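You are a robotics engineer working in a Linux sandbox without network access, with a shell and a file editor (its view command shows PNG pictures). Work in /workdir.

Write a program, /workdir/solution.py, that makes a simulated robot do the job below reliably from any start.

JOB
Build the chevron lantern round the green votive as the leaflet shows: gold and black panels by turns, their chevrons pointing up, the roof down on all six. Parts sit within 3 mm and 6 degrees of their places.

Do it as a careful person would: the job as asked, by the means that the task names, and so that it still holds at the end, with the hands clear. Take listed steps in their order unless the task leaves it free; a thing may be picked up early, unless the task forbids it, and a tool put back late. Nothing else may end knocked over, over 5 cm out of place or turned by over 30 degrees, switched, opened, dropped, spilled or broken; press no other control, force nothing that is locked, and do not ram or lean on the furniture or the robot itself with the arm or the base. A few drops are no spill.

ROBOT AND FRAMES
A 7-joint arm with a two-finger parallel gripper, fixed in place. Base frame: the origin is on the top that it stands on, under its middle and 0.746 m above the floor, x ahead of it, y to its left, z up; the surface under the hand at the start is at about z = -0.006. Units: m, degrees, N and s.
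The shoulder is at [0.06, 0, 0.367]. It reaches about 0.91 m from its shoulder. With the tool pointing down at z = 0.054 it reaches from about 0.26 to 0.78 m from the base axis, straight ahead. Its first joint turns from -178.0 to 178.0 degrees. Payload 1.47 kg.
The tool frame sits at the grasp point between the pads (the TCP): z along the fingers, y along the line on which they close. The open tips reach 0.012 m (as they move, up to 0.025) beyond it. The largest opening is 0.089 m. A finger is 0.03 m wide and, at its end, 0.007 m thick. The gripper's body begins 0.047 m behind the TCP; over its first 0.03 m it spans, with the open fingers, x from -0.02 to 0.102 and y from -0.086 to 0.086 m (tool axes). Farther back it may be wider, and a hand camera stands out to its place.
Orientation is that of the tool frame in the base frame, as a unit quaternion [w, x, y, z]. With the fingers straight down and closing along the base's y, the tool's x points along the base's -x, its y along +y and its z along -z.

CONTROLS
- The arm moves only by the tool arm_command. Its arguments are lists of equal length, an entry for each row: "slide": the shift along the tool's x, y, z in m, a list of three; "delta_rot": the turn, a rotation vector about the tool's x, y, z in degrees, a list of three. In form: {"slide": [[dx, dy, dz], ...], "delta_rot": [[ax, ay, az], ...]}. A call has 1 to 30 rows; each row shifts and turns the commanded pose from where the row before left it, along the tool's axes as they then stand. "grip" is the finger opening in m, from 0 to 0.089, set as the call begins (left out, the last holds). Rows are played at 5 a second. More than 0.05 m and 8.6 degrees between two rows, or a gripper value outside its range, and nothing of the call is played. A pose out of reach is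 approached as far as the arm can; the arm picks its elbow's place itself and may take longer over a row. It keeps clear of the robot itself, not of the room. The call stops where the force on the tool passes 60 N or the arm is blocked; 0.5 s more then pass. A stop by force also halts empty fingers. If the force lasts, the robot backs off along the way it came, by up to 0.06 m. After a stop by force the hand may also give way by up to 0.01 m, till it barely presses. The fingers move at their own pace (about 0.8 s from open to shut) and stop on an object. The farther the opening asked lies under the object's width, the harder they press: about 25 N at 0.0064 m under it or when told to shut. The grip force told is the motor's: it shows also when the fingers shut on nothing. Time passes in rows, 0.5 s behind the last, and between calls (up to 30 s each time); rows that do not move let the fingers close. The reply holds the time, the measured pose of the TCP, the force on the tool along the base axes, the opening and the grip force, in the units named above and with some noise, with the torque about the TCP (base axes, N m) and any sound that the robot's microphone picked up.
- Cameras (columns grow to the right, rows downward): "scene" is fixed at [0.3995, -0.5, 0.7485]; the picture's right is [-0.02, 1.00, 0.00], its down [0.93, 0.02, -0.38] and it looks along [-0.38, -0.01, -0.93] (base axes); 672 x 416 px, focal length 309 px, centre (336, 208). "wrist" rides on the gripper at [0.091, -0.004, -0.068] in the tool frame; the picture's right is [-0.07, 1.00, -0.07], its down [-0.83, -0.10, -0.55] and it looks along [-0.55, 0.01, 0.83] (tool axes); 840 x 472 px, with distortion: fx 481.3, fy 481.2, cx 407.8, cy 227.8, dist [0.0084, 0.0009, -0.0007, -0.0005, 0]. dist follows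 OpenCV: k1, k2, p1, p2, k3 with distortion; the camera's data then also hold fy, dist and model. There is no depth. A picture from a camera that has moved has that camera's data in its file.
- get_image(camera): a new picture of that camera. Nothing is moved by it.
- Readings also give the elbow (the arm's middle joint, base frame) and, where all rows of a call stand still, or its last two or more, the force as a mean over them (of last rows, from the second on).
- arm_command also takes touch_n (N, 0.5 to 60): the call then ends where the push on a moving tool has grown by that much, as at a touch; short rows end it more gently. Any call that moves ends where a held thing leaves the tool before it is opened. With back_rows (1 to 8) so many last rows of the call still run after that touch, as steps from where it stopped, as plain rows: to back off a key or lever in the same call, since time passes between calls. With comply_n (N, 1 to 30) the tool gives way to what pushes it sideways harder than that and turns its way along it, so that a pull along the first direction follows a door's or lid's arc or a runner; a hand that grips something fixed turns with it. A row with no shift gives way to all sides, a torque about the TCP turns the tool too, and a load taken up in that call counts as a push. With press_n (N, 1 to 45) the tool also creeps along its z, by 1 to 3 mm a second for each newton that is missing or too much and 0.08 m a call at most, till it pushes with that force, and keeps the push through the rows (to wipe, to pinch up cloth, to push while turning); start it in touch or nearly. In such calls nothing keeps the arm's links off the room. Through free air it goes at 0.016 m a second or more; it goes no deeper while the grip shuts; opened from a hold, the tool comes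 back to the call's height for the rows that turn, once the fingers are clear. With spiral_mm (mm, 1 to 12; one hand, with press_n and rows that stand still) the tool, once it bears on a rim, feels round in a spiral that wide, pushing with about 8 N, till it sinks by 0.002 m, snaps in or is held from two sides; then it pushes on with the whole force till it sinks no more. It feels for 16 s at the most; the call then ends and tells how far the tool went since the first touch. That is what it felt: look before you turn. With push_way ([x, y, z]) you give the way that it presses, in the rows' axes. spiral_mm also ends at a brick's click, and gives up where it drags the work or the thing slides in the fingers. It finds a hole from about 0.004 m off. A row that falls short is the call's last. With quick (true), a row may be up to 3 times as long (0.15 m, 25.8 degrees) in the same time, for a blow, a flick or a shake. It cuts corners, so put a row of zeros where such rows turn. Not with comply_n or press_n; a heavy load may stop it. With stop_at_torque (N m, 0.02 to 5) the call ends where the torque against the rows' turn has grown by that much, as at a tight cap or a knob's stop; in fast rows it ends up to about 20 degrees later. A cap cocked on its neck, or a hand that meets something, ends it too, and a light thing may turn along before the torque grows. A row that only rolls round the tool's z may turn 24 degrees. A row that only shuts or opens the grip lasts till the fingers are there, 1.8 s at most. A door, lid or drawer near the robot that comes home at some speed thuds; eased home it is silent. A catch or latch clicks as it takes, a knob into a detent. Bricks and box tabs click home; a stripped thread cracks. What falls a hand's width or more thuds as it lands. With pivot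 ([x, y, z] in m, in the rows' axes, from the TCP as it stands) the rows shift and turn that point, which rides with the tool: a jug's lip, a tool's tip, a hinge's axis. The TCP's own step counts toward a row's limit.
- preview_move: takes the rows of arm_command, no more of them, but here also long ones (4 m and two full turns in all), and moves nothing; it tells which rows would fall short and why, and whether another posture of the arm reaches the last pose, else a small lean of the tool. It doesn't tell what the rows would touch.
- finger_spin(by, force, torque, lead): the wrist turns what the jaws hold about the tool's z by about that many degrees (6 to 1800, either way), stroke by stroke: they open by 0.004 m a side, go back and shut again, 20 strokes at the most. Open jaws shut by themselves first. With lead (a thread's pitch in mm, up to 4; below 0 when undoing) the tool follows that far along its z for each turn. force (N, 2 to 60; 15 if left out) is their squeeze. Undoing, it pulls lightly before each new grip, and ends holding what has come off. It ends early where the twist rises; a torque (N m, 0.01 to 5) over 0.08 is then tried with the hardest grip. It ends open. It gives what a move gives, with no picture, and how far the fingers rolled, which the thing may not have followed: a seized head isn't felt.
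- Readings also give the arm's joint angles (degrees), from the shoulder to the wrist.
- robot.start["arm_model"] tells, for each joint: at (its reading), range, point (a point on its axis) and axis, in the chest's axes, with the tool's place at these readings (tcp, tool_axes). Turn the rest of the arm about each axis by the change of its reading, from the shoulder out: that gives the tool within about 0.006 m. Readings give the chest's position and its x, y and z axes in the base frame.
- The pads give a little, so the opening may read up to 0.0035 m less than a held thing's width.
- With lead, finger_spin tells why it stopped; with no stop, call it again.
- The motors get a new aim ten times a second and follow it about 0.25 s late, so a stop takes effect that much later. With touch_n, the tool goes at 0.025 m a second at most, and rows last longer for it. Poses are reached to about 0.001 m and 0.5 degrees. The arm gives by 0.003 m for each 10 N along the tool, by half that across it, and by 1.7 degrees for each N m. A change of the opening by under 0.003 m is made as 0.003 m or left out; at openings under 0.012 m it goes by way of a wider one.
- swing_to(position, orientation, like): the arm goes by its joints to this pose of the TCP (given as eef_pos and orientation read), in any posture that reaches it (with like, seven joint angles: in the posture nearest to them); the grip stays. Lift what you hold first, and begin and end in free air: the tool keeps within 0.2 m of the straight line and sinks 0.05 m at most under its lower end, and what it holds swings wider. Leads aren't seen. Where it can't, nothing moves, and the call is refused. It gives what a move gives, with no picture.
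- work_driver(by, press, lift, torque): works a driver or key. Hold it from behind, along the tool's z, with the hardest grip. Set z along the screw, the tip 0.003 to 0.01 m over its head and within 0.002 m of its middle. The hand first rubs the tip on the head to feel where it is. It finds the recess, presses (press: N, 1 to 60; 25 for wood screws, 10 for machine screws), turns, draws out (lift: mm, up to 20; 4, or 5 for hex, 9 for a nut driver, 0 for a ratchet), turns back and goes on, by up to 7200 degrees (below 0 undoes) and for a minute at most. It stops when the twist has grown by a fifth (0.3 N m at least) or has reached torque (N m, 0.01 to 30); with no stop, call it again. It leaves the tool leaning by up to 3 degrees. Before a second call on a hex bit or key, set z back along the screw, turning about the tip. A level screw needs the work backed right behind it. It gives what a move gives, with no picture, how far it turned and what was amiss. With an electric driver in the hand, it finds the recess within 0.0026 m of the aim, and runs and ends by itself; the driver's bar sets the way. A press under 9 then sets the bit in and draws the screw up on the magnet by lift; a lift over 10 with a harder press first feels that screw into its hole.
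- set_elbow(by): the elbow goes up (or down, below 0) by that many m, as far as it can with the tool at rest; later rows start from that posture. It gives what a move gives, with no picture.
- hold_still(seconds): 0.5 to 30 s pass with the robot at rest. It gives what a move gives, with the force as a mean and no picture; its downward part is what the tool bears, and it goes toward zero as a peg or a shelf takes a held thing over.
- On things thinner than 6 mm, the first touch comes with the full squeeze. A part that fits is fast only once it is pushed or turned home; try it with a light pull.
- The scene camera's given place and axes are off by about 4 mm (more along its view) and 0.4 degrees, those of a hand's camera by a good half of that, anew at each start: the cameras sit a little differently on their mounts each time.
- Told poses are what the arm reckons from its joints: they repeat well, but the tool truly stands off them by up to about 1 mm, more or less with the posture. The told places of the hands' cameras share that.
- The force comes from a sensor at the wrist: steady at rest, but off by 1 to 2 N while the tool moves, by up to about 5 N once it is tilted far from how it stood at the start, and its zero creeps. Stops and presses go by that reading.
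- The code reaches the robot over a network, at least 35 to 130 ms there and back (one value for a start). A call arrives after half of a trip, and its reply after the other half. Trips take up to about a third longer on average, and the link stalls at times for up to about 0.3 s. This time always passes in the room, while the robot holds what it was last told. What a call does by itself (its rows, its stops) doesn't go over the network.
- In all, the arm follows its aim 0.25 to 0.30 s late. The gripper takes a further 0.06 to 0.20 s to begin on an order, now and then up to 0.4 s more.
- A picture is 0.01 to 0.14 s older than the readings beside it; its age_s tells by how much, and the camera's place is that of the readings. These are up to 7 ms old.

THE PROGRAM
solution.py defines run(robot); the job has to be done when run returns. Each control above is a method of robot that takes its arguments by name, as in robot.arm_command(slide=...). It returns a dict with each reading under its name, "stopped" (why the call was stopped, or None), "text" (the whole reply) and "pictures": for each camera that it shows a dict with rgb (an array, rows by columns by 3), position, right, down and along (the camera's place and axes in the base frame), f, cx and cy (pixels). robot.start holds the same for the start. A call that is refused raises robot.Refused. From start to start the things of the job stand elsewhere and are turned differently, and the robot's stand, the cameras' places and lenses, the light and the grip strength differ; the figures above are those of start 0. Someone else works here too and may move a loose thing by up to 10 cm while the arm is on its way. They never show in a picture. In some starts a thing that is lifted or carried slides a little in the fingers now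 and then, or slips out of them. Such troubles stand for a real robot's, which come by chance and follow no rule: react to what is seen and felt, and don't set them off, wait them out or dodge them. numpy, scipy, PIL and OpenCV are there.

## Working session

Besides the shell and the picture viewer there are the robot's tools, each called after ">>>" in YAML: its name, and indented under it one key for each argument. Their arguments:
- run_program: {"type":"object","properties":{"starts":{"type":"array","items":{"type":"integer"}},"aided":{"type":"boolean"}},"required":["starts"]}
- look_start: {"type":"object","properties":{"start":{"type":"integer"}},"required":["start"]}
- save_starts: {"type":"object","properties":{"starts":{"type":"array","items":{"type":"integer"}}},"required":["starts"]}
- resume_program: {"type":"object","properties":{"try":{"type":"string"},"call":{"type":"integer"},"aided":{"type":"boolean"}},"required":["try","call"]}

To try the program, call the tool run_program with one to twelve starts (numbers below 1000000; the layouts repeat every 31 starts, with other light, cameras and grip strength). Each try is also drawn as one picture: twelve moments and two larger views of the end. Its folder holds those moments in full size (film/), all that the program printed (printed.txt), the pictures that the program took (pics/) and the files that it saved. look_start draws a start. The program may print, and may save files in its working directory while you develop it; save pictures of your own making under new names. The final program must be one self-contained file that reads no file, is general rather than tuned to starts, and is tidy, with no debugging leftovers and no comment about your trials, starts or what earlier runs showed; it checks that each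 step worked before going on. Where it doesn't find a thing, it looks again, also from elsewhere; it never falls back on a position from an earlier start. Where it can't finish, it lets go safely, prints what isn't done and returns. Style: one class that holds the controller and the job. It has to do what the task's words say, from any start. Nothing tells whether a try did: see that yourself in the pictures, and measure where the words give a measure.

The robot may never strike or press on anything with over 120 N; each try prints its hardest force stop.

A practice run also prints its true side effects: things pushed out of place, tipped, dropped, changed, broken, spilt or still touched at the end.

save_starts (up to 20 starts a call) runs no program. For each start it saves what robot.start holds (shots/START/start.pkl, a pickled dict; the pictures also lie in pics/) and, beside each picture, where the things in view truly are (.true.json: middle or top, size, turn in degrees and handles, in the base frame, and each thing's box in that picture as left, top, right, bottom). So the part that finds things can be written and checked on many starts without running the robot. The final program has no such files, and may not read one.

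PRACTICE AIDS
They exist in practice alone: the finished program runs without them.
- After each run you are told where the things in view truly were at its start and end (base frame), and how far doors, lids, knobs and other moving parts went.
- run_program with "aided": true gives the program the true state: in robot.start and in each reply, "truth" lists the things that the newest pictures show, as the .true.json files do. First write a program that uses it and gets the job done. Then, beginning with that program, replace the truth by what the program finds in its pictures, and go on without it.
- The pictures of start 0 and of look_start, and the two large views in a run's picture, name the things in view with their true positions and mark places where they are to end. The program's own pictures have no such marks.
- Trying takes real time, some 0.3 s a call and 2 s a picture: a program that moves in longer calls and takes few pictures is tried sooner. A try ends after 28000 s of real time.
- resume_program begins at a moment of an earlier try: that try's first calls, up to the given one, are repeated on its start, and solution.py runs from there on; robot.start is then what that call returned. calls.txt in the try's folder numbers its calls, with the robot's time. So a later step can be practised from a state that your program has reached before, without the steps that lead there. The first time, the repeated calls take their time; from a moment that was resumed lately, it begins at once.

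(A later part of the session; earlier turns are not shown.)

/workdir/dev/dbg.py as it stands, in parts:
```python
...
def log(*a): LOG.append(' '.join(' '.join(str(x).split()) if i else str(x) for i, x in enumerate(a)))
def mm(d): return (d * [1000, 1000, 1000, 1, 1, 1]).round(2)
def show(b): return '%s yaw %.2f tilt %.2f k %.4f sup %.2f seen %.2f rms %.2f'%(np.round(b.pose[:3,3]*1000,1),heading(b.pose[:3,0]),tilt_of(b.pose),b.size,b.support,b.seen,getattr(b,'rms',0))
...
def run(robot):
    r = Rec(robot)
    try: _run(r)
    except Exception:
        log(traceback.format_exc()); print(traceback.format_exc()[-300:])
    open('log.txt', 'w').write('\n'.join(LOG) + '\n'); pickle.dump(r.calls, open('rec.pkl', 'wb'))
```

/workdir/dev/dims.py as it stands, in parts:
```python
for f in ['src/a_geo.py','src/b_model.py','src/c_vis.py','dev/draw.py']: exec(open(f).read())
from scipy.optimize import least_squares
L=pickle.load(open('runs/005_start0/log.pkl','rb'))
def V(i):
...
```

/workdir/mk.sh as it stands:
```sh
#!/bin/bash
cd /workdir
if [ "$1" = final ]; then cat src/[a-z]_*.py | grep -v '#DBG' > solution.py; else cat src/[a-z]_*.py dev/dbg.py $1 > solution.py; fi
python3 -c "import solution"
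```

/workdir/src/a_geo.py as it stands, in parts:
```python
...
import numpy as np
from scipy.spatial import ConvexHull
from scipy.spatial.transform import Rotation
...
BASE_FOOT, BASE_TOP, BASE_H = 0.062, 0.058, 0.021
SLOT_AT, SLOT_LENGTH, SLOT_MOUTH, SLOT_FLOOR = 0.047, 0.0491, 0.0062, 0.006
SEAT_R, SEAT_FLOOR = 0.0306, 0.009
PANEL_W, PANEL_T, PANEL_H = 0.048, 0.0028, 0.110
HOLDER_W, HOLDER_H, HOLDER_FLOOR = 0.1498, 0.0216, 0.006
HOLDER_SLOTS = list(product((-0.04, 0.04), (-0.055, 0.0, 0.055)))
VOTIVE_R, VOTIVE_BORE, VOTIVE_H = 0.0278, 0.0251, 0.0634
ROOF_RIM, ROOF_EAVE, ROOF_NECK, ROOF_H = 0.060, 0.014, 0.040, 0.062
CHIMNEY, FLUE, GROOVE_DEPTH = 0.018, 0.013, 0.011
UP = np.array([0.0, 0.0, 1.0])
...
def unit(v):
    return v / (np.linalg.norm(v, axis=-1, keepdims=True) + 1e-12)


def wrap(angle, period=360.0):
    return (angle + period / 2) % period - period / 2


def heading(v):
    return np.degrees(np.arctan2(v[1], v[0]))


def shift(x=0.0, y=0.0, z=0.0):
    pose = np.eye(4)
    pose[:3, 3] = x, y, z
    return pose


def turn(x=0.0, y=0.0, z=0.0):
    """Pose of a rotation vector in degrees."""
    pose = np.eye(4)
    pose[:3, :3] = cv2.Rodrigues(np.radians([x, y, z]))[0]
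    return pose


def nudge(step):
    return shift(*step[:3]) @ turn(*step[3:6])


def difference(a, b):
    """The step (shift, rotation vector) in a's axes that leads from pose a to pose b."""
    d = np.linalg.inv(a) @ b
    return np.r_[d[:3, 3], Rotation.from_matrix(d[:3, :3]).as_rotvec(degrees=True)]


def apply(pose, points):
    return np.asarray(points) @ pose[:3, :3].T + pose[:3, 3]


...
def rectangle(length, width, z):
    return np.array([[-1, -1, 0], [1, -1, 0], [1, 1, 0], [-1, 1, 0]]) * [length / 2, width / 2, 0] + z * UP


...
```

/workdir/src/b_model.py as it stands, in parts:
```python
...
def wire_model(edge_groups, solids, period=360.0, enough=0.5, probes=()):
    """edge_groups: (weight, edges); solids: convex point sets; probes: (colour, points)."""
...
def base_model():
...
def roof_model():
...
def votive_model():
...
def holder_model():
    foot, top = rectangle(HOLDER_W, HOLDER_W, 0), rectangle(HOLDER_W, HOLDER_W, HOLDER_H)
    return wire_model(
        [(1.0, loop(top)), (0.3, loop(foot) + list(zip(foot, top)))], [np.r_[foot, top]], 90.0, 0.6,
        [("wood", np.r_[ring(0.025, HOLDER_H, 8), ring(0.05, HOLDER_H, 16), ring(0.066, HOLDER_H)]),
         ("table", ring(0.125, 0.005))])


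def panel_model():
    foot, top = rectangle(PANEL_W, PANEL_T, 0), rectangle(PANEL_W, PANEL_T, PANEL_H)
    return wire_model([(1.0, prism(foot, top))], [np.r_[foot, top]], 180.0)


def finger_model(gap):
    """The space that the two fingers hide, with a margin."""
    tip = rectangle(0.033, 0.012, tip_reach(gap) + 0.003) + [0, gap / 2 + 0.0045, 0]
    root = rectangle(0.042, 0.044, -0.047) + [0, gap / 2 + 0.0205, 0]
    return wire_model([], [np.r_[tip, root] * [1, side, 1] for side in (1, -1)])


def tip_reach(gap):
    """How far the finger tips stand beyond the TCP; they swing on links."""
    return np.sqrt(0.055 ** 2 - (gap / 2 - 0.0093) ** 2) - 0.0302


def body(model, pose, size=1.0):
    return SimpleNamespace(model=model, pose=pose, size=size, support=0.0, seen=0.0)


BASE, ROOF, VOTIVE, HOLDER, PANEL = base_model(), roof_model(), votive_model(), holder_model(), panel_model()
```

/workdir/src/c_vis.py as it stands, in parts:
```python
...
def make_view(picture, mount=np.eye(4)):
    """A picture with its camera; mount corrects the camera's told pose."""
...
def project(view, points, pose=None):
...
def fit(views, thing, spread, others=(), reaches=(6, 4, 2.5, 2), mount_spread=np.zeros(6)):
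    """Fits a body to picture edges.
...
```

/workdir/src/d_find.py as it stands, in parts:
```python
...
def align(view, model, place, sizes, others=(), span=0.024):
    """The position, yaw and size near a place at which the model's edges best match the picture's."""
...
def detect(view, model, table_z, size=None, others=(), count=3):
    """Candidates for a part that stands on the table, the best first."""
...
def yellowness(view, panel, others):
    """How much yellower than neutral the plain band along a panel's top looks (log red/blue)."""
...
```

View /workdir/tmp/p.png

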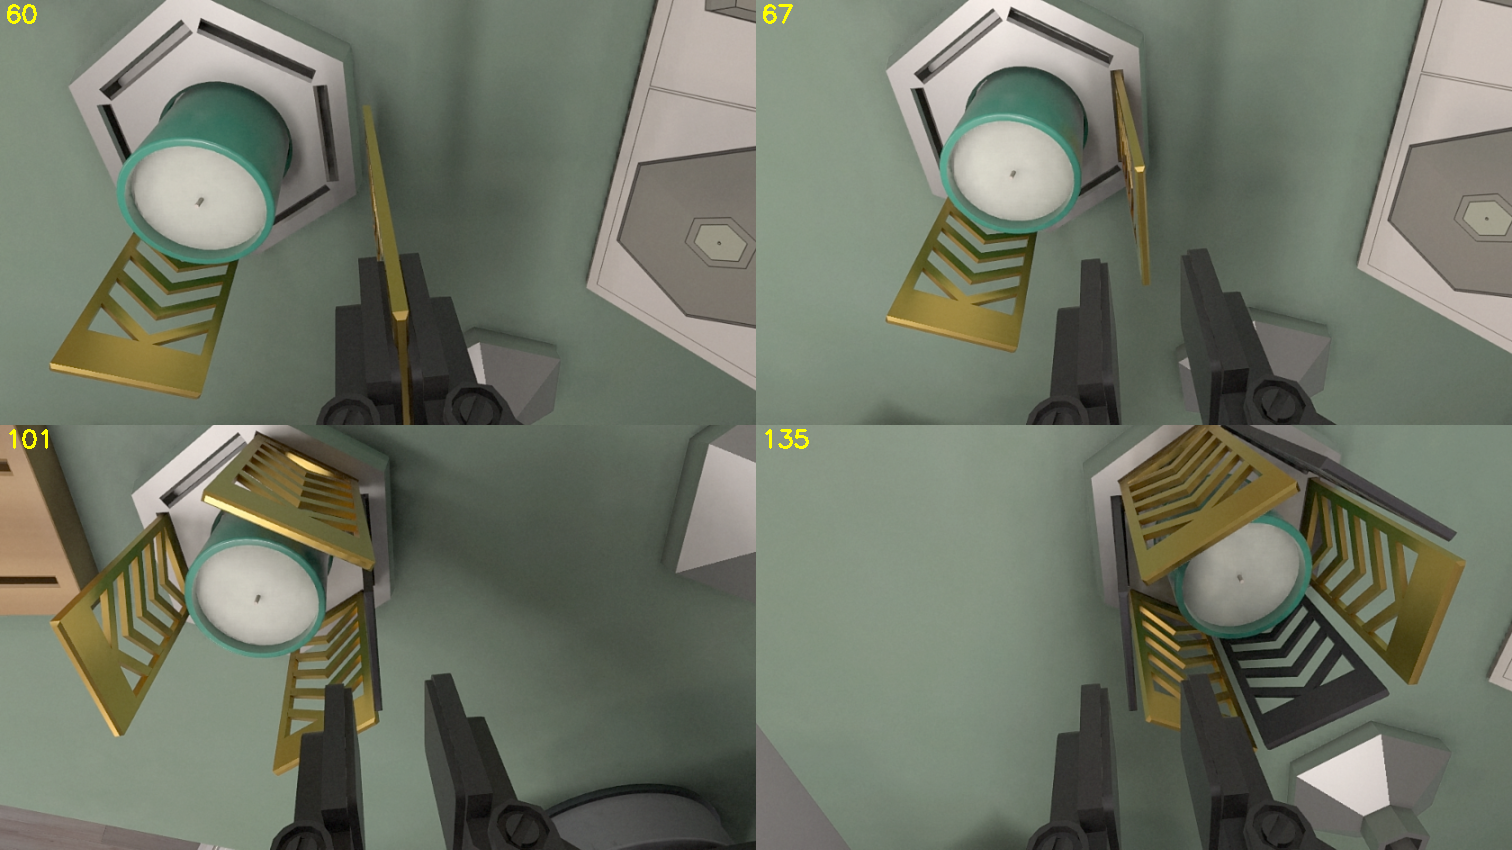

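```bash
cd /workdir && cp src/f_ctl.py dev/f_ctl_v1.py && python3 - <<'E'
s=open('src/b_model.py').read()
s=s.replace('''def tip_reach(gap):''','''def hand_model():
    """The gripper's knuckles, its camera and the wrist."""
    boxes = [((-0.025, 0.025), (-0.086, 0.086), (-0.047, -0.13)), ((0, 0.102), (-0.05, 0.05), (-0.047, -0.12)),
             ((0, 0.125), (-0.05, 0.05), (-0.077, -0.12)), ((-0.048, 0.048), (-0.048, 0.048), (-0.077, -0.28))]
    return wire_model([], [np.array(list(product(*box))) for box in boxes])


def tip_reach(gap):''')
s=s.replace('''BASE, ROOF, VOTIVE, HOLDER, PANEL = base_model(), roof_model(), votive_model(), holder_model(), panel_model()
''','''def corners(thing):
    return apply(thing.pose, thing.model.corners * thing.size)


BASE, ROOF, VOTIVE, HOLDER = base_model(), roof_model(), votive_model(), holder_model()
PANEL, HAND = panel_model(), hand_model()
''')
open('src/b_model.py','w').write(s)
s=open('src/c_vis.py').read()
s=s.rstrip('\n')+'''


def best_fit(views, thing, poses, spread, others=(), reaches=(6, 4, 2.5, 2)):
    """The best of the fits that begin at the given poses."""
    fits = (fit(views, body(thing.model, pose, thing.size), spread, others, reaches) for pose in poses)
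    return max(fits, key=lambda fitted: fitted.support)


def reconcile(views, sightings):
    """The one body, with the camera's mount, that explains what each view saw by itself."""
    first = sightings[0]

    def unpack(x):
        return body(first.model, first.pose @ shift(*x[:3]), first.size + x[3]), shift(*x[4:])

    def misses(x):
        thing, mount = unpack(x)
        outline = (corners(thing) - thing.pose[:3, 3]) / thing.size
        return np.ravel([project(view, corners(thing), view.pose @ mount) - project(view, s.pose[:3, 3] + outline * s.size)
                         for view, s in zip(views, sightings)]).tolist() + list(x[4:] / 0.003)

    return unpack(least_squares(misses, np.zeros(7), x_scale=0.01).x)


'''
open('src/c_vis.py','w').write(s)
s=open('src/a_geo.py').read()
s=s.replace('from scipy.spatial import ConvexHull','from scipy.optimize import least_squares\nfrom scipy.spatial import ConvexHull')
s=s.replace('''def difference(a, b):''','''def about(point, rotation):
    return shift(*point) @ rotation @ shift(*-np.asarray(point))


def difference(a, b):''')
open('src/a_geo.py','w').write(s)
E
cat > src/f_ctl.py <<'E'
# ---------------------------------------------------------------- controller and job

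MODELS = {"base": BASE, "votive": VOTIVE, "holder": HOLDER, "roof": ROOF}
ROW_GRAIN = np.array([1e-4] * 3 + [0.1] * 3)  # resolution of a row of arm_command
FELL_SHORT = "out of reach, approached as far as the arm can"
EASY_JOINTS = np.array([[-170, -90, -40, 37, -120, -85, -170], [170, 110, 40, 176, 120, 170, 170]])
LOOKOUT_Z = 0.34  # above the leaflets
CLEAR_H = 0.15  # above the tallest part of the kit
BASE_REACH = 0.64  # from the shoulder; up to here the arm serves all of the base's slots


def hand_pose(position, facing, lean=0.0):
    """Fingers down with the camera looking toward facing; lean tips the fingers the other way."""
    return shift(*position) @ turn(z=facing) @ turn(y=180.0 + lean)


class LanternBuilder:
    def __init__(self, robot):
        self.robot = robot
        start = robot.start
        model, chest = start["arm_model"], shift(*start["chest position"])
        chest[:3, :3] = np.transpose(start["chest axes"])
        self.joint_points = apply(chest, model["point"])
        self.joint_axes = unit(model["axis"] @ chest[:3, :3].T)
        self.joint_zero = np.array(model["at"])
        self.tool_zero = chest @ shift(*model["tcp"])
        self.tool_zero[:3, :3] = Rotation.from_matrix(chest[:3, :3] @ np.transpose(model["tool_axes"])).as_matrix()
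        self.shoulder = self.joint_points[0] * [1, 1, 0]
        self.read(start)
        self.tool[:3, :3] = self.tool_zero[:3, :3]
        self.aim, self.adrift = self.tool.copy(), False  # the commanded pose; whether it is only estimated
        self.camera_on_tool = np.linalg.inv(self.tool) @ make_view(start["pictures"]["wrist"]).told
        self.mount = np.eye(4)
        self.table_z, self.size = -0.005, None
        self.parts = {}  # name: body
        self.racked = {}  # holder slot: (colour, pose on the holder)
        self.standing = {}  # base slot: (colour, pose on the base)
        self.seated = False
        self.load = None  # the held body, in the tool's axes

    # -- reach

    def forward(self, joints):
        """Tool pose, joint points and joint axes at the given joint angles."""
        pose, points, axes = np.eye(4), [], []
        for point, axis, angle in zip(self.joint_points, self.joint_axes, joints - self.joint_zero):
            points.append(apply(pose, point))
            axes.append(pose[:3, :3] @ axis)
            pose = pose @ about(point, turn(*axis * angle))
        return pose @ self.tool_zero, np.array(points), np.array(axes)

    def bearing(self, pose):
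        return heading(pose[:3, 3] - self.shoulder)

    def radius(self, pose):
        return np.linalg.norm((pose[:3, 3] - self.shoulder)[:2])

    def polar(self, radius, bearing, z):
        return apply(turn(z=bearing), [radius, 0, z]) + self.shoulder

    def twist(self, pose):
        """The hand's turn from the middle of the wrist's range, where the camera faces the robot."""
        return wrap(heading(pose[:3, 1]) + 90 - self.bearing(pose))

    def posture(self, pose):
        """The elbow-up joint angles for a tool pose, or None where it is out of easy reach."""
        joints = np.array([self.bearing(pose), 15, 0, 105, 0, 55, -self.twist(pose)])
        ease = np.array([1, 1, 0.2, 1, 0.4, 1, 1])
        for _ in range(40):
            now, points, axes = self.forward(joints)
            miss = (difference(now, pose).reshape(2, 3) @ now[:3, :3].T * [[1], [np.radians(0.3)]]).ravel()
            if np.linalg.norm(miss) < 5e-4:
                return joints
            slope = np.r_[np.cross(axes, now[:3, 3] - points).T, 0.3 * axes.T] * ease
            step = ease * np.degrees(slope.T @ np.linalg.solve(slope @ slope.T + 1e-5 * np.eye(6), miss))
            joints = np.clip(joints + step * min(1.0, 20 / np.abs(step).max()), *EASY_JOINTS)
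        return None

    def reaches(self, *poses):
        return all(self.posture(pose) is not None for pose in poses)

    def has_room(self, pose, *without):
        """Whether the hand at a pose keeps clear of the known bodies."""
        points = apply(np.linalg.inv(pose), np.vstack([corners(thing) for thing in self.scenery(*without)]))
        return all((points @ planes[:, :3].T + planes[:, 3]).max(axis=1).min() > 0.005 for planes in HAND.solids)

    def keel(self, pose):
        """The middle of the lowest part of the hand and its load."""
        points = np.r_[rectangle(0.03, 0.03, 0.025), corners(self.load)] if self.load else rectangle(0.03, 0.03, 0.025)
        points = apply(pose, points)
        return np.r_[points[:, :2].mean(axis=0), points[:, 2].min()]

    def eased(self, pose):
        """The pose, tipped away from or toward the robot as little as brings it into reach."""
        axis = apply(turn(z=self.bearing(pose)), [0, np.sign(0.45 - self.radius(pose)), 0])
        tipped = (about(self.keel(pose), turn(*axis * angle)) @ pose for angle in range(0, 40, 3))
        return next((p for p in tipped if self.reaches(p)), pose)

    # -- motion

    def read(self, reply):
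        """Takes in a reply's readings; tells why the call ended early, if it did."""
        self.tool = shift(*reply["eef_pos"])
        self.tool[:3, :3] = Rotation.from_quat(np.roll(reply["orientation"], -1)).as_matrix()
        self.joints, self.gap = np.array(reply["joint angles"]), reply["finger_gap"]
        self.reply, self.force = reply, np.array(reply["force"])  #DBG
        if 'sound' in reply: log('! sound t%.0f' % reply['time'], reply.get('sound'))  #DBG
        return reply["stopped"] or reply.get(FELL_SHORT)

    def swing(self, pose, joints):
        """Goes to a pose by the joints, which also makes the commanded pose exactly known."""
        quaternion = np.roll(Rotation.from_matrix(pose[:3, :3]).as_quat(), 1)
        try:
            reply = self.robot.swing_to(position=pose[:3, 3].tolist(), orientation=quaternion.tolist(), like=joints.tolist())
        except self.robot.Refused:
            return False
        self.adrift = bool(self.read(reply))
        self.aim = self.tool if self.adrift else pose
        return not self.adrift

    def play(self, poses, speed, spin, rest, **options):
        """Moves in straight lines through the poses; tells why it stopped short, if it did."""
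        path, stopped = [self.aim], None
        for pose in poses:
            begin, step = path[-1], difference(path[-1], pose)
            count = int(max(np.linalg.norm(step[:3]) / speed, np.linalg.norm(step[3:]) / spin) * 5) + 1
            path += [begin @ nudge(step * (i + 1) / count) for i in range(count)]
        path = path[1:] + [path[-1]] * rest
        while path and not stopped:
            rows, passed = [], []
            for pose in path[:30]:
                row = np.round(difference(self.aim, pose) / ROW_GRAIN) * ROW_GRAIN
                rows.append(row.round(4).tolist())
                passed += [self.aim @ nudge(row * t) for t in np.linspace(0, 1, 21)]
                self.aim = passed[-1]
            del path[:30]
            stopped = self.read(self.robot.arm_command(
                slide=[r[:3] for r in rows], delta_rot=[r[3:] for r in rows], **options))
            if stopped:
                self.aim = min(passed, key=lambda p: np.linalg.norm((p - self.tool) * [0.05, 0.05, 0.05, 1]))
                self.adrift = True
        if self.load and self.gap < 0.6 * self.load.gap:
            log('! lost', self.reply['time'], self.tool[:3, 3], stopped)  #DBG
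            self.load = None
            raise RuntimeError("a part slipped out of the fingers")
        return stopped

    def move(self, *poses, speed=0.2, spin=40.0, rest=2, **options):
        stopped = self.play(poses, speed, spin, rest, **options)
        if stopped:
            raise RuntimeError(f"the arm stopped: {stopped}")

    def feel(self, *poses, speed=0.006, force=3.0):
        """Moves slowly till something is touched; tells whether it was."""
        return bool(self.play(poses, speed, 5.0, 1, touch_n=force))

    def rise(self, height):
        self.move(self.eased(shift(z=height) @ self.aim), speed=0.08)
        if self.adrift:
            self.swing(self.aim, self.joints)

    def travel(self, pose, **options):
        """Up, round the shoulder and down to a pose; straight there if it is close by."""
        step = difference(self.aim, pose)
        if np.linalg.norm((pose - self.aim)[:2, 3]) < 0.008 and np.linalg.norm(step[3:]) < 8:
            return self.move(pose, **options)
        ends = [self.eased(shift(z=max(0.0, self.table_z + CLEAR_H - self.keel(p)[2])) @ p) for p in (self.aim, pose)]
        begin, end = (np.array([self.radius(p), self.bearing(p), p[2, 3], self.bearing(p) + self.twist(p)]) for p in ends)
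        roll = end[3] - begin[3]
        tip = difference(ends[0], turn(z=-roll) @ ends[1])[3:]
        way = []
        for t in np.linspace(0, 1, int(max(abs(roll) / 40, abs(end[1] - begin[1]) / 20)) + 2):
            between = turn(z=roll * t) @ ends[0] @ turn(*tip * t)
            between[:3, 3] = self.polar(*(begin + (end - begin) * t)[:3])
            way.append(self.eased(between))
        self.move(*way, pose, **options)

    def clasp(self, thing, width):
        """Shuts the fingers on a body, and checks that they hold something of its width."""
        self.move(grip=0.0)
        log('clasp gap %.4f want %.4f' % (self.gap, width), self.force, mm(difference(self.aim, self.tool)), self.joints)  #DBG
        if not 0.9 * width - 0.001 < self.gap < 1.2 * width + 0.001:
            raise RuntimeError("the fingers missed a part")
        self.load = body(thing.model, np.linalg.inv(self.tool) @ thing.pose, self.size)
        self.load.gap, self.load.source = self.gap, self.aim

    def release(self):
        self.load = None
        self.move(grip=min(self.gap + 0.018, 0.089))
        self.rise(0.06)

    def carrying(self, pose):
        """The hand's pose that puts the load at a pose."""
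        return pose @ np.linalg.inv(self.load.pose)

    # -- seeing

    def look(self):
        """A picture from the hand camera, whose pose also tells the tool's to more digits."""
        view = make_view(self.robot.get_image(camera="wrist")["pictures"]["wrist"], self.mount)
        self.tool = view.told @ np.linalg.inv(self.camera_on_tool)
        view.hiding = [body(finger_model(self.gap), self.tool)]
        log('  look t%.0f' % self.reply['time'], 'aim err', mm(difference(self.aim, self.tool)), self.joints)  #DBG
        if self.load:
            self.see_load(view)
        return view

    def see_load(self, view):
        """Measures how the load sits in the fingers, where it may have slid down."""
        pose = self.tool @ self.load.pose
        spread = {id(PANEL): [0.0003, 0.0005, 0.003, 0.3, 0.3, 0.3, 0], id(VOTIVE): [0.0005, 0.0005, 0.003, 0.5, 0.5, 0, 0],
                  id(ROOF): [0.002, 0.002, 0.003, 2, 2, 2, 0]}[id(self.load.model)]
        guesses = [shift(z=-drop) @ pose for drop in np.arange(-0.003, 0.016, 0.003)]
        thing = best_fit([view], self.load, guesses, spread, reaches=(9, 6, 4, 2.5))
        log('  load', show(thing), mm(difference(pose, thing.pose)))  #DBG
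        if thing.support > 0.45:
            self.load.pose = np.linalg.inv(self.tool) @ thing.pose
        view.hiding.append(body(self.load.model, self.tool @ self.load.pose, self.size))

    def panels(self, name):
        """The panels that stand in the holder or in the base, by slot."""
        slots = self.racked if name == "holder" else self.standing
        return {i: body(PANEL, self.parts[name].pose @ pose, self.size) for i, (_, pose) in slots.items()}

    def scenery(self, *without):
        """Every known body but the named parts and the panels named as (part, slot)."""
        things = dict(self.parts)
        for name in ("holder", "base"):
            things.update({(name, i): panel for i, panel in self.panels(name).items()})
        return [thing for key, thing in things.items() if key not in without]

    def lookout(self, pose):
        """The hand's pose for a look at a place from high above and a little aside."""
        radius = np.clip(self.radius(pose) - 0.045, 0.33, 0.62)
        lean = np.clip(26 + np.degrees(np.arctan2(self.radius(pose) - radius - 0.045, 0.43)), 0, 42)
        bearing = self.bearing(pose) + np.degrees(np.copysign(0.08, self.bearing(self.aim) - self.bearing(pose)) / radius)
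        return hand_pose(self.polar(radius, bearing, LOOKOUT_Z), bearing + 180, lean)

    def candidates(self, view, name):
        """What looks like the named part in a picture, apart from the other known parts."""
        found = detect(view, MODELS[name], self.table_z, self.size, count=4)
        log('  cand', name, [(t.pose[:2, 3].round(3).tolist(), round(float(t.score), 2), round(float(t.support), 2)) for t in found])  #DBG
        taken = [part.pose[:2, 3] for key, part in self.parts.items() if key != name]
        return [t for t in found if t.score > 0.2 and (
            t.support > 0.8 or all(np.linalg.norm(t.pose[:2, 3] - p) > 0.05 for p in taken))]

    def overviews(self, name):
        """Pictures in which to search for a part: where it was, from the scene camera, and all round."""
        if name in self.parts:
            self.travel(self.lookout(self.parts[name].pose))
            yield self.look()
        else:
            yield make_view(self.robot.start["pictures"]["scene"])
        perch = self.lookout(self.parts["base"].pose) if "base" in self.parts else self.aim
        self.travel(perch)
        yield self.look()
        yield make_view(self.robot.get_image(camera="scene")["pictures"]["scene"])
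        place = self.polar(min(self.radius(perch), 0.52), self.bearing(perch), LOOKOUT_Z)
        for twist in (140, 70, 0, -70, -140):
            self.travel(hand_pose(place, self.bearing(perch) + 180 + twist))
            yield self.look()

    def leads(self, name):
        """Places where a part may be: likely ones as they are seen, doubtful ones last."""
        doubtful = []
        for view in self.overviews(name):
            found = self.candidates(view, name)
            yield from (t for t in found if t.score > 0.4)
            doubtful += found
        yield from sorted(doubtful, key=lambda t: -t.score)[:6]

    def search(self, name):
        """Finds a part on the table, confirming it with a look from above."""
        tried = []
        for lead in self.leads(name):
            if sum(np.linalg.norm(lead.pose[:3, 3] - p) < 0.04 for p in tried) > 1:
                continue
            tried.append(lead.pose[:3, 3])
            self.travel(self.lookout(lead.pose))
            view = self.look()
            for thing in self.candidates(view, name):
                if thing.score > 0.4 and thing.support > MODELS[name].enough:
                    log('found', name, show(thing))  #DBG
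                    self.note(name, thing)
                    return view
        raise RuntimeError(f"the {name} was not found")

    def note(self, name, thing):
        self.parts[name] = thing
        if name == "base" and self.seated:
            self.parts["votive"] = body(VOTIVE, thing.pose @ shift(z=SEAT_FLOOR * self.size), self.size)

    def refit(self, view, name):
        """Refines the pose of a part on the table; False where it is not in its known place."""
        known = body(MODELS[name], self.parts[name].pose, self.size)
        spread = [0.004, 0.004, 0.0005, 0, 0, 3 if known.model.period else 0, 0]
        thing = max((fit([view], known, spread, self.scenery(name), reaches) for reaches in ((10, 6, 4, 2.5, 2), (4, 2.5, 2))),
                    key=lambda fitted: fitted.support)
        log('  refit', name, show(thing), 'moved', mm(difference(known.pose, thing.pose)))  #DBG
        if thing.support < known.model.enough or thing.seen < 0.12:
            return False
        self.note(name, thing)
        return True

    def hover(self, name, plan, **options):
        """Goes to the pose that plan() gives for a part, and sees that the part is still there."""
        for _ in range(4):
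            self.travel(plan(), **options)
            view = self.look()
            if self.refit(view, name):
                return view
            log('! not there', name)  #DBG
            self.search(name)
        raise RuntimeError(f"the {name} cannot be located")

    def slots(self, name):
        """The poses of upright panels in the slots of the holder or the base, in that part's axes."""
        if name == "holder":
            return [shift(*np.multiply([x, y, HOLDER_FLOOR], self.size)) for x, y in HOLDER_SLOTS]
        return [turn(z=60.0 * i) @ shift(0, SLOT_AT * self.size, SLOT_FLOOR * self.size) for i in range(6)]

    def see_panel(self, view, name, slot):
        """The best fit of a panel in a slot, where it may lean either way."""
        upright = body(PANEL, self.parts[name].pose @ self.slots(name)[slot], self.size)
        leaning = [upright.pose @ about(0.007 * UP, turn(x=lean)) for lean in np.linspace(-2.6, 2.6, 9)]
        panel = best_fit([view], upright, leaning, [0.001, 0.0003, 0.0004, 0.5, 0.1, 0.4, 0],
                         self.scenery((name, slot)), (5, 3, 2))
        log('   panel', name, slot, 'sup %.2f seen %.2f' % (panel.support, panel.seen), mm(difference(upright.pose, panel.pose)))  #DBG
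        return panel

    # -- preparation

    def unfold(self):
        """Lifts the hand and brings the arm into its elbow-up posture."""
        bearing = self.bearing(self.aim)
        for radius in (0.42, 0.5, 0.36):
            pose = hand_pose(self.polar(radius, bearing, LOOKOUT_Z + 0.05), bearing + 180)
            self.play([shift(*(pose - self.aim)[:3, 3] * part) @ self.aim for part in (UP, 1)], 0.2, 40, 0)
            if self.swing(pose, self.posture(pose)):
                return
        self.travel(pose)

    def calibrate(self):
        """Measures the kit's size, the table's height and the camera's mount from views of the base."""
        self.search("base")
        base, views = self.parts["base"], []
        bearing, radius = self.bearing(base.pose), min(self.radius(base.pose), 0.66)
        for height, twist, lean in ((0.26, 0, 15), (0.18, -100, 0), (0.18, 100, 0), (0.175, 0, 0)):
            self.travel(self.eased(hand_pose(self.polar(radius, bearing, self.table_z + height), bearing + 180 + twist, lean)))
            views.append(self.look())
        sizes, spread = base.size * np.array([0.96, 1, 1.04]), [0.005, 0.005, 0.005, 0, 0, 3, 0.04]
        base, mount = reconcile(views, [fit([v], align(v, BASE, base.pose[:3, 3], sizes), spread) for v in views])
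        for view in views:
            view.pose = view.pose @ mount
        log('reconciled', show(base), mm(difference(np.eye(4), mount)))  #DBG
        base = fit(views, base, spread, (), (7, 5, 4, 2.5, 2, 2), [0.003] * 3 + [0.3] * 3)
        log('calib', show(base), mm(difference(np.eye(4), mount @ base.mount)))  #DBG
        if base.support < 0.8:
            raise RuntimeError("the base cannot be measured")
        self.mount, self.size, self.table_z = mount @ base.mount, base.size, base.pose[2, 3]
        self.note("base", base)

    def survey_holder(self):
        """Sees which way the holder's slots run and which panel stands in which."""
        self.racked = {}
        view = self.search("holder")
        holder, layouts = self.parts["holder"], []
        for holder.pose in (holder.pose, holder.pose @ turn(z=90)):
            layouts.append((holder.pose, [self.see_panel(view, "holder", i) for i in range(6)]))
        holder.pose, panels = max(layouts, key=lambda layout: sum(p.support for p in layout[1]))
        yellow = [yellowness(view, p, [q for q in panels if q is not p]) for p in panels]
        log('yellow', np.round(yellow, 2))  #DBG
        for rank, i in enumerate(np.argsort(yellow)):
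            self.racked[int(i)] = ("black" if rank < 3 else "gold", np.linalg.inv(holder.pose) @ panels[i].pose)

    # -- votive and roof

    def take(self, name, grasp, width, opening):
        """Picks up a part from the table, seeing to the last that it is where it was."""
        self.search(name)
        self.hover(name, lambda: shift(z=0.045) @ grasp(), grip=opening)
        if self.feel(grasp(), speed=0.025) or not self.refit(self.look(), name):
            raise RuntimeError(f"the {name} is not between the fingers")
        self.clasp(self.parts[name], width)
        del self.parts[name]
        self.rise(0.02)

    def votive_grasp(self):
        pose = self.parts["votive"].pose
        for twist, lean in product((0, 35, -35, 70, -70), (0, 8, -8, 16, -16, 24, 32)):
            middle = pose[:3, 3] + (VOTIVE_H * self.size - 0.024) * UP
            hand = hand_pose(middle, self.bearing(pose) + 180 + twist, lean) @ shift(z=-0.008)
            if self.has_room(hand, "votive") and self.reaches(hand, shift(z=0.045) @ hand):
                return hand
        raise RuntimeError("the votive is out of reach")

    def place_votive(self):
        self.take("votive", self.votive_grasp, 2 * VOTIVE_R * self.size, 0.08)
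        yaw = heading((self.aim @ self.load.pose)[:3, 0]) - self.bearing(self.aim)

        def hand(height):
            base = self.parts["base"].pose
            return self.carrying(shift(*base[:3, 3] + (SEAT_FLOOR * self.size + height) * UP) @ turn(z=self.bearing(base) + yaw))

        self.hover("base", lambda: hand(0.09))
        self.move(hand(0.03), speed=0.1, rest=0)
        touched = self.feel(hand(-0.006), speed=0.01, force=5)
        log('votive down at', mm(difference(hand(0), self.tool)))  #DBG
        if not touched or self.tool[2, 3] > hand(0.008)[2, 3]:
            raise RuntimeError("the votive did not enter its seat")
        self.release()
        self.seated = True
        self.note("base", self.parts["base"])
        view = self.hover("base", lambda: self.lookout(self.parts["base"].pose))
        votive = fit([view], self.parts["votive"], [0.002, 0.002, 0.001, 0, 0, 0, 0])
        log('seated votive', show(votive), mm(difference(self.parts["votive"].pose, votive.pose)))  #DBG

    # -- panels

    def pick_panel(self, slot):
        """Takes a panel by its faces out of the holder."""
        def foot(flip):
            return self.parts["holder"].pose @ self.slots("holder")[slot] @ turn(z=flip)

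        def hand(flip, lean, along=0.0):
            depth = 0.008 if lean > -16 else 0.001
            return foot(flip) @ shift(along, 0, PANEL_H * self.size - depth) @ turn(x=180) @ turn(y=lean)

        def grasp():
            flips = sorted((0, 180), key=lambda flip: abs(self.twist(hand(flip, 0))))
            for lean, flip in product((0, -5, 5, -10, 10, -15, 15, -20, 20, 30), flips):
                pose = hand(flip, lean)
                if abs(self.twist(pose)) < 125 and self.has_room(pose) and self.reaches(pose, shift(z=0.05) @ pose):
                    return flip, lean
            raise RuntimeError("a panel is out of reach")

        view = self.hover("holder", lambda: shift(z=0.05) @ hand(*grasp()), grip=0.024)
        panel, (flip, lean) = self.see_panel(view, "holder", slot), grasp()
        log('pick', slot, self.racked[slot][0], 'lean', lean, 'yellow %.2f' % yellowness(view, panel, []))  #DBG
        if panel.support < PANEL.enough:
            raise RuntimeError("a panel is not in its place in the holder")
        along = difference(foot(flip), panel.pose @ shift(z=PANEL_H * self.size))[0]
        if self.feel(hand(flip, lean, along), speed=0.025) or self.see_panel(self.look(), "holder", slot).support < 0.3:
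            raise RuntimeError("the panel is not between the fingers")
        self.clasp(body(PANEL, foot(flip) @ shift(x=along)), PANEL_T * self.size)
        self.load.colour = self.racked.pop(slot)[0]
        self.move(shift(z=0.025) @ self.aim, speed=0.03, rest=0)

    def insert_panel(self, slot):
        """Puts one corner of the held panel into a slot, slides it to the slot's end, and lowers the rest."""
        corner, depth = shift(x=PANEL_W * self.size / 2), (BASE_H - SLOT_FLOOR) * self.size

        def hand(along, height, tip=0.0, flip=None):
            seat = self.parts["base"].pose @ self.slots("base")[slot] @ turn(z=side if flip is None else flip)
            return self.carrying(seat @ shift(along, 0, depth + height) @ about(corner[:3, 3], turn(y=tip)))

        side = min((0, 180), key=lambda flip: abs(self.twist(hand(0, 0, 0, flip))) + 180 * (not self.reaches(hand(0, 0, 5, flip))))
        for _ in range(4):
            self.hover("base", lambda: hand(0, 0.025))
            self.move(hand(-0.002, 0.02, 5), hand(-0.002, 0.01, 5), speed=0.04, spin=15, rest=0)
            if not self.feel(hand(-0.002, -0.0025, 5)):
                self.move(hand(0.0015, -0.0025, 5), speed=0.006, rest=0)
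                log(' C', self.force, mm(difference(self.aim, self.tool)))  #DBG
                touched = self.feel(hand(0.0015, -0.007, 2), hand(0, -0.011), hand(0, -depth - 0.005), force=4)
                log(' down at', mm(difference(hand(0, -depth), self.tool)), self.force, self.joints)  #DBG
                if touched and self.tool[2, 3] < hand(0, 0.002 - depth)[2, 3]:
                    return
            log('! insertion failed', mm(difference(hand(0, 0), self.tool)))  #DBG
            self.rise(0.025)
        raise RuntimeError("a panel does not go into its slot")

    def place_panel(self, slot, colour):
        sources = [i for i, (c, _) in self.racked.items() if c == colour]
        self.pick_panel(max(sources, key=lambda i: self.radius(self.panels("holder")[i].pose)))
        self.insert_panel(slot)
        self.release()
        self.standing[slot] = (colour, self.slots("base")[slot])
        view = self.look()
        self.refit(view, "base")
        panel = self.see_panel(view, "base", slot)
        self.standing[slot] = (colour, np.linalg.inv(self.parts["base"].pose) @ panel.pose)

    # -- roof

    def roof_grasp(self):
        pose = self.parts["roof"].pose
        flats = sorted(wrap(heading(pose[:3, 0]) - self.bearing(pose), 60) + np.arange(-60, 61, 60), key=abs)
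        options = [*product((0, 8, -8, 16, -16, 22, 28, 34), flats), *product((34, 40, 46), flats[0] * np.array([1, 0.6, 0.3, 0]))]
        for lean, twist in options:
            facing, slant = self.bearing(pose) + 180 + twist, np.sin(np.radians(lean))
            tips = apply(turn(z=facing), [-0.004 * slant, 0, ROOF_NECK * self.size + 0.002 + 0.012 * abs(slant)])
            hand = hand_pose(pose[:3, 3] + tips, facing, lean) @ shift(z=-tip_reach(2 * CHIMNEY * self.size))
            if self.has_room(hand, "roof") and self.reaches(hand, shift(z=0.045) @ hand):
                log('  roof lean', lean, 'twist %.0f flat %.0f' % (twist, flats[0]))  #DBG
                return hand
        raise RuntimeError("the roof is out of reach")

    def place_roof(self):
        self.take("roof", self.roof_grasp, 2 * CHIMNEY * self.size, 0.062)
        top = (SLOT_FLOOR + PANEL_H) * self.size

        def hand(height, i):
            return self.carrying(self.parts["base"].pose @ turn(z=60.0 * i) @ shift(z=top + height))

        i = min(range(6), key=lambda i: abs(self.twist(hand(0, i))))
        self.travel(hand(0.03, i))
        self.look()
        self.move(hand(0.012, i), speed=0.05, rest=0)
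        self.feel(hand(-0.018, i), force=5)
        log('roof down at', mm(difference(hand(0, i) @ self.load.pose, self.tool @ self.load.pose)), self.force, self.joints)  #DBG
        seat = hand(-GROOVE_DEPTH * self.size, i) @ self.load.pose
        self.release()
        roof = fit([self.look()], body(ROOF, seat, self.size), [0.003, 0.003, 0.003, 2, 2, 2, 0], (), (14, 10, 6, 4, 3))
        log('roof sits', show(roof), mm(difference(seat, roof.pose)))  #DBG

    # -- the job

    def attempt(self, step, *arguments):
        for tries_left in range(3, -1, -1):
            try:
                return step(*arguments)
            except RuntimeError as setback:
                log('! setback t%.0f' % self.reply['time'], step.__name__, setback)  #DBG
                if self.load or not tries_left or 'slipped' in str(setback):
                    raise
                self.release()

    def build(self):
        self.unfold()
        self.attempt(self.calibrate)
        self.attempt(self.survey_holder)
        self.attempt(self.place_votive)
        for colour, slots in (("gold", (0, 2, 4)), ("black", (1, 3, 5))):
            for slot in slots:
                self.attempt(self.place_panel, slot, colour)
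        self.attempt(self.place_roof)


def run(robot):
    LanternBuilder(robot).build()
E
python3 - <<'E'
s=open('/workdir/dev/dbg.py').read()
s=s.replace("print(traceback.format_exc()[-300:])","print(traceback.format_exc().strip().split('\\n')[-1][:120])")
open('/workdir/dev/dbg.py','w').write(s)
E
./mk.sh
```

```text
(no output)
```

>>> run_program:
  starts: [8,10,18,5]
  aided: true

```text
start 8: the program ran to its end; ended at 184 s after 97 calls; force stops 0; side effects: lantern panel2 is still touched; picture: runs/014_start8/film.png
truly, at the start (base frame, m): green votive middle [0.664, -0.062, 0.027], turned -147.0 degrees; gold chevron panel middle [0.343, 0.086, 0.055], turned -27.0 degrees; black chevron panel middle [0.319, 0.039, 0.055], turned -27.0 degrees; gold chevron panel middle [0.251, 0.073, 0.055], turned -27.0 degrees; black chevron panel middle [0.228, 0.026, 0.055], turned -27.0 degrees; gold chevron panel middle [0.296, -0.008, 0.055], turned -27.0 degrees; black chevron panel middle [0.274, 0.12, 0.055], turned -27.0 degrees; lantern roof middle [0.751, 0.078, 0.026], turned -44.0 degrees; lantern base middle [0.517, 0.016, 0.007], turned -43.0 degrees; panel holder middle [0.284, 0.054, 0.007], turned -27.0 degrees; lantern leaflet middle [0.504, 0.363, 0.126], turned -15.0 degrees
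truly, at the end (base frame, m): green votive middle [0.518, 0.017, 0.036], turned -140.0 degrees; gold chevron panel middle [0.503, 0.06, 0.055], turned 17.0 degrees; black chevron panel middle [0.319, 0.039, 0.055], turned -27.0 degrees; gold chevron panel middle [0.561, 0.006, 0.093], turned 77.0 degrees; black chevron panel middle [0.228, 0.026, 0.055], turned -27.0 degrees; gold chevron panel middle [0.486, -0.017, 0.055], turned -43.0 degrees; black chevron panel middle [0.275, 0.12, 0.055], turned -27.0 degrees; lantern roof middle [0.751, 0.078, 0.026], turned -44.0 degrees; lantern base middle [0.517, 0.016, 0.007], turned -43.0 degrees; panel holder middle [0.284, 0.054, 0.007], turned -27.0 degrees; lantern leaflet middle [0.504, 0.363, 0.126], turned -15.0 degrees
RuntimeError: a panel does not go into its slot

start 10: the program ran to its end; ended at 212 s after 113 calls; force stops 0; side effects: lantern panel5 is still touched; picture: runs/014_start10/film.png
truly, at the start (base frame, m): green votive middle [0.693, 0.047, 0.032], turned -165.0 degrees; gold chevron panel middle [0.278, 0.191, 0.062], turned 0.0 degrees; black chevron panel middle [0.278, 0.249, 0.062], turned 0.0 degrees; gold chevron panel middle [0.362, 0.307, 0.062], turned 0.0 degrees; black chevron panel middle [0.278, 0.307, 0.062], turned 0.0 degrees; gold chevron panel middle [0.362, 0.191, 0.062], turned 0.0 degrees; black chevron panel middle [0.362, 0.249, 0.062], turned 0.0 degrees; lantern roof middle [0.772, 0.344, 0.03], turned 7.0 degrees; pump stem middle [0.073, 0.362, 0.076], turned -34.0 degrees; panel holder middle [0.32, 0.247, 0.009], turned 0.0 degrees; lantern leaflet middle [0.52, 0.548, 0.139], turned -1.0 degrees; pump holder middle [0.099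, 0.345, 0.027], turned -34.0 degrees; lantern base middle [0.533, 0.299, 0.009], turned -36.0 degrees
truly, at the end (base frame, m): green votive middle [0.533, 0.299, 0.041], turned -137.0 degrees; gold chevron panel middle [0.581, 0.294, 0.062], turned 84.0 degrees; black chevron panel middle [0.278, 0.249, 0.062], turned 0.0 degrees; gold chevron panel middle [0.513, 0.344, 0.062], turned 24.0 degrees; black chevron panel middle [0.278, 0.307, 0.062], turned 0.0 degrees; gold chevron panel middle [0.505, 0.26, 0.062], turned -36.0 degrees; black chevron panel middle [0.484, 0.303, 0.109], turned 85.0 degrees; lantern roof middle [0.772, 0.344, 0.03], turned 7.0 degrees; lantern base middle [0.533, 0.299, 0.009], turned -36.0 degrees; panel holder middle [0.32, 0.247, 0.009], turned 0.0 degrees; lantern leaflet middle [0.52, 0.548, 0.139], turned -1.0 degrees; pump stem middle [0.125, 0.327, 0.076], turned -34.0 degrees; pump head middle [0.156, 0.239, 0.009], turned 6.0 degrees; pump holder middle [0.099, 0.345, 0.027], turned -34.0 degrees; pump stem middle [0.073, 0.362, 0.076], turned -34.0 degrees
RuntimeError: a panel does not go into its slot

start 18: the program ran to its end; ended at 179 s after 98 calls; force stops 0; side effects: lantern panel0 is still touched; picture: runs/014_start18/film.png
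truly, at the start (base frame, m): green votive middle [0.73, 0.16, 0.03], turned 85.0 degrees; gold chevron panel middle [0.389, 0.271, 0.057], turned -4.0 degrees; black chevron panel middle [0.392, 0.323, 0.057], turned -4.0 degrees; gold chevron panel middle [0.464, 0.266, 0.057], turned -4.0 degrees; black chevron panel middle [0.471, 0.375, 0.057], turned 176.0 degrees; gold chevron panel middle [0.396, 0.379, 0.057], turned -4.0 degrees; black chevron panel middle [0.468, 0.318, 0.057], turned 176.0 degrees; lantern roof middle [0.824, 0.36, 0.029], turned -3.0 degrees; panel holder middle [0.43, 0.323, 0.01], turned -4.0 degrees
truly, at the end (base frame, m): green votive middle [0.62, 0.34, 0.038], turned 100.0 degrees; gold chevron panel middle [0.66, 0.324, 0.105], turned 70.0 degrees; black chevron panel middle [0.392, 0.323, 0.057], turned -4.0 degrees; gold chevron panel middle [0.586, 0.313, 0.057], turned -51.0 degrees; black chevron panel middle [0.471, 0.375, 0.057], turned 176.0 degrees; gold chevron panel middle [0.611, 0.385, 0.057], turned 9.0 degrees; black chevron panel middle [0.468, 0.318, 0.057], turned 176.0 degrees; lantern roof middle [0.824, 0.36, 0.029], turned -3.0 degrees; lantern base middle [0.619, 0.34, 0.009], turned 9.0 degrees; panel holder middle [0.43, 0.323, 0.01], turned -4.0 degrees; pump stem middle [0.229, 0.381, 0.075], turned 3.0 degrees
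RuntimeError: a panel does not go into its slot

start 5: the program ran to its end; ended at 282 s after 155 calls; force stops 0; side effects: none; picture: runs/014_start5/film.png
truly, at the start (base frame, m): green votive middle [0.541, 0.497, 0.032], turned 108.0 degrees; gold chevron panel middle [0.178, 0.447, 0.063], turned 24.0 degrees; black chevron panel middle [0.257, 0.481, 0.063], turned 24.0 degrees; gold chevron panel middle [0.304, 0.373, 0.063], turned 24.0 degrees; black chevron panel middle [0.28, 0.427, 0.063], turned 24.0 degrees; gold chevron panel middle [0.202, 0.393, 0.063], turned 24.0 degrees; black chevron panel middle [0.225, 0.339, 0.063], turned 24.0 degrees; lantern roof middle [0.517, 0.696, 0.031], turned 178.0 degrees; pump stem middle [-0.044, 0.449, 0.076], turned 58.0 degrees; panel holder middle [0.242, 0.408, 0.01], turned 24.0 degrees; pump head middle [0.048, 0.338, 0.009], turned 32.0 degrees; pump stem middle [-0.078, 0.394, 0.076], turned 58.0 degrees; pump holder middle [-0.061, 0.421, 0.027], turned 58.0 degrees; lantern base middle [0.391, 0.583, 0.009], turned 68.0 degrees; lantern leaflet middle [0.109, 0.78, 0.13], turned 36.0 degrees
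truly, at the end (base frame, m): green votive middle [0.391, 0.584, 0.042], turned 122.0 degrees; gold chevron panel middle [0.385, 0.633, 0.063], turned -172.0 degrees; black chevron panel middle [0.342, 0.602, 0.063], turned 68.0 degrees; gold chevron panel middle [0.35, 0.551, 0.063], turned 128.0 degrees; black chevron panel middle [0.397, 0.534, 0.063], turned 8.0 degrees; gold chevron panel middle [0.436, 0.564, 0.063], turned 68.0 degrees; black chevron panel middle [0.432, 0.615, 0.063], turned -52.0 degrees; lantern roof middle [0.517, 0.696, 0.031], turned 178.0 degrees; lantern base middle [0.391, 0.583, 0.009], turned 68.0 degrees; panel holder middle [0.242, 0.408, 0.01], turned 24.0 degrees; lantern leaflet middle [0.109, 0.78, 0.13], turned 36.0 degrees
RuntimeError: the roof is out of reach
```

```bash
cd /workdir; python3 dev/ev.py 4
```

```text
014_start10 t212 BAD vot r0.0 h-0.5 t0 | roof r243.2 h-110.7 t0 y-17 | b!(r260 h6 t3) g2 g2 g0 b!(r49 h53 t1) b!(r255 h6 t3)
       ! insertion failed [ 0.62 -0.11 20.43 0.1 -0.35 -0.07]
       ! insertion failed [ 0.01 0.12 20.99 -0.12 -0.15 -0.03]
       ! insertion failed [-0.05 -0.05 21.13 -0.02 0.02 0.1 ]
       ! insertion failed [ 0.05 -0.08 21.08 0.01 0.27 -0.02]
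       ! setback t212 place_panel a panel does not go into its slot
           raise RuntimeError("a panel does not go into its slot")
       RuntimeError: a panel does not go into its slot
014_start18 t179 BAD vot r1.0 h0.5 t0 | roof r206.0 h-99.0 t0 y-12 | b!(r228 h6 t3) b!(r153 h6 t3) g2 g!(r44 h54 t1) g1 b!(r152 h6 t3)
       ! insertion failed [-0.38 0.46 19.21 -0.12 0.08 0.03]
       ! insertion failed [-0.5 -0.22 19.82 -0.1 -0.06 -0.07]
       ! insertion failed [ 0.41 -0.15 19. -0.16 -0.07 -0.05]
       ! insertion failed [ 0.09 0.13 19.53 0.11 -0.31 0.11]
       ! setback t179 place_panel a panel does not go into its slot
           raise RuntimeError("a panel does not go into its slot")
       RuntimeError: a panel does not go into its slot
014_start5 t282 BAD vot r1.0 h0.4 t0 | roof r169.2 h-112.2 t0 y-10 | g2 b2 g2 b2 g0 b2
       ! insertion failed [ 0.58 0.08 20.02 -0.04 -0.14 0.01]
       ! setback t261 place_roof the roof is out of reach
       ! setback t268 place_roof the roof is out of reach
       ! setback t275 place_roof the roof is out of reach
       ! setback t282 place_roof the roof is out of reach
           raise RuntimeError("the roof is out of reach")
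       RuntimeError: the roof is out of reach
014_start8 t184 BAD vot r1.4 h-0.6 t0 | roof r242.1 h-100.5 t0 y-1 | g1 g!(r45 h43 t0) g2 b!(r263 h5 t3) b!(r199 h5 t3) b!(r289 h5 t3)
       ! insertion failed [ 3.7 0.7 18.53 0.26 -0.12 -0.15]
       ! insertion failed [ 3.55 0.16 19.32 -0.21 -0.03 -0.06]
       ! insertion failed [ 3.43 0.04 19.43 -0.13 0.02 0.02]
       ! insertion failed [ 3.43 0.06 19.04 -0.01 -0.3 0.17]
       ! setback t184 place_panel a panel does not go into its slot
           raise RuntimeError("a panel does not go into its slot")
       RuntimeError: a panel does not go into its slot
```

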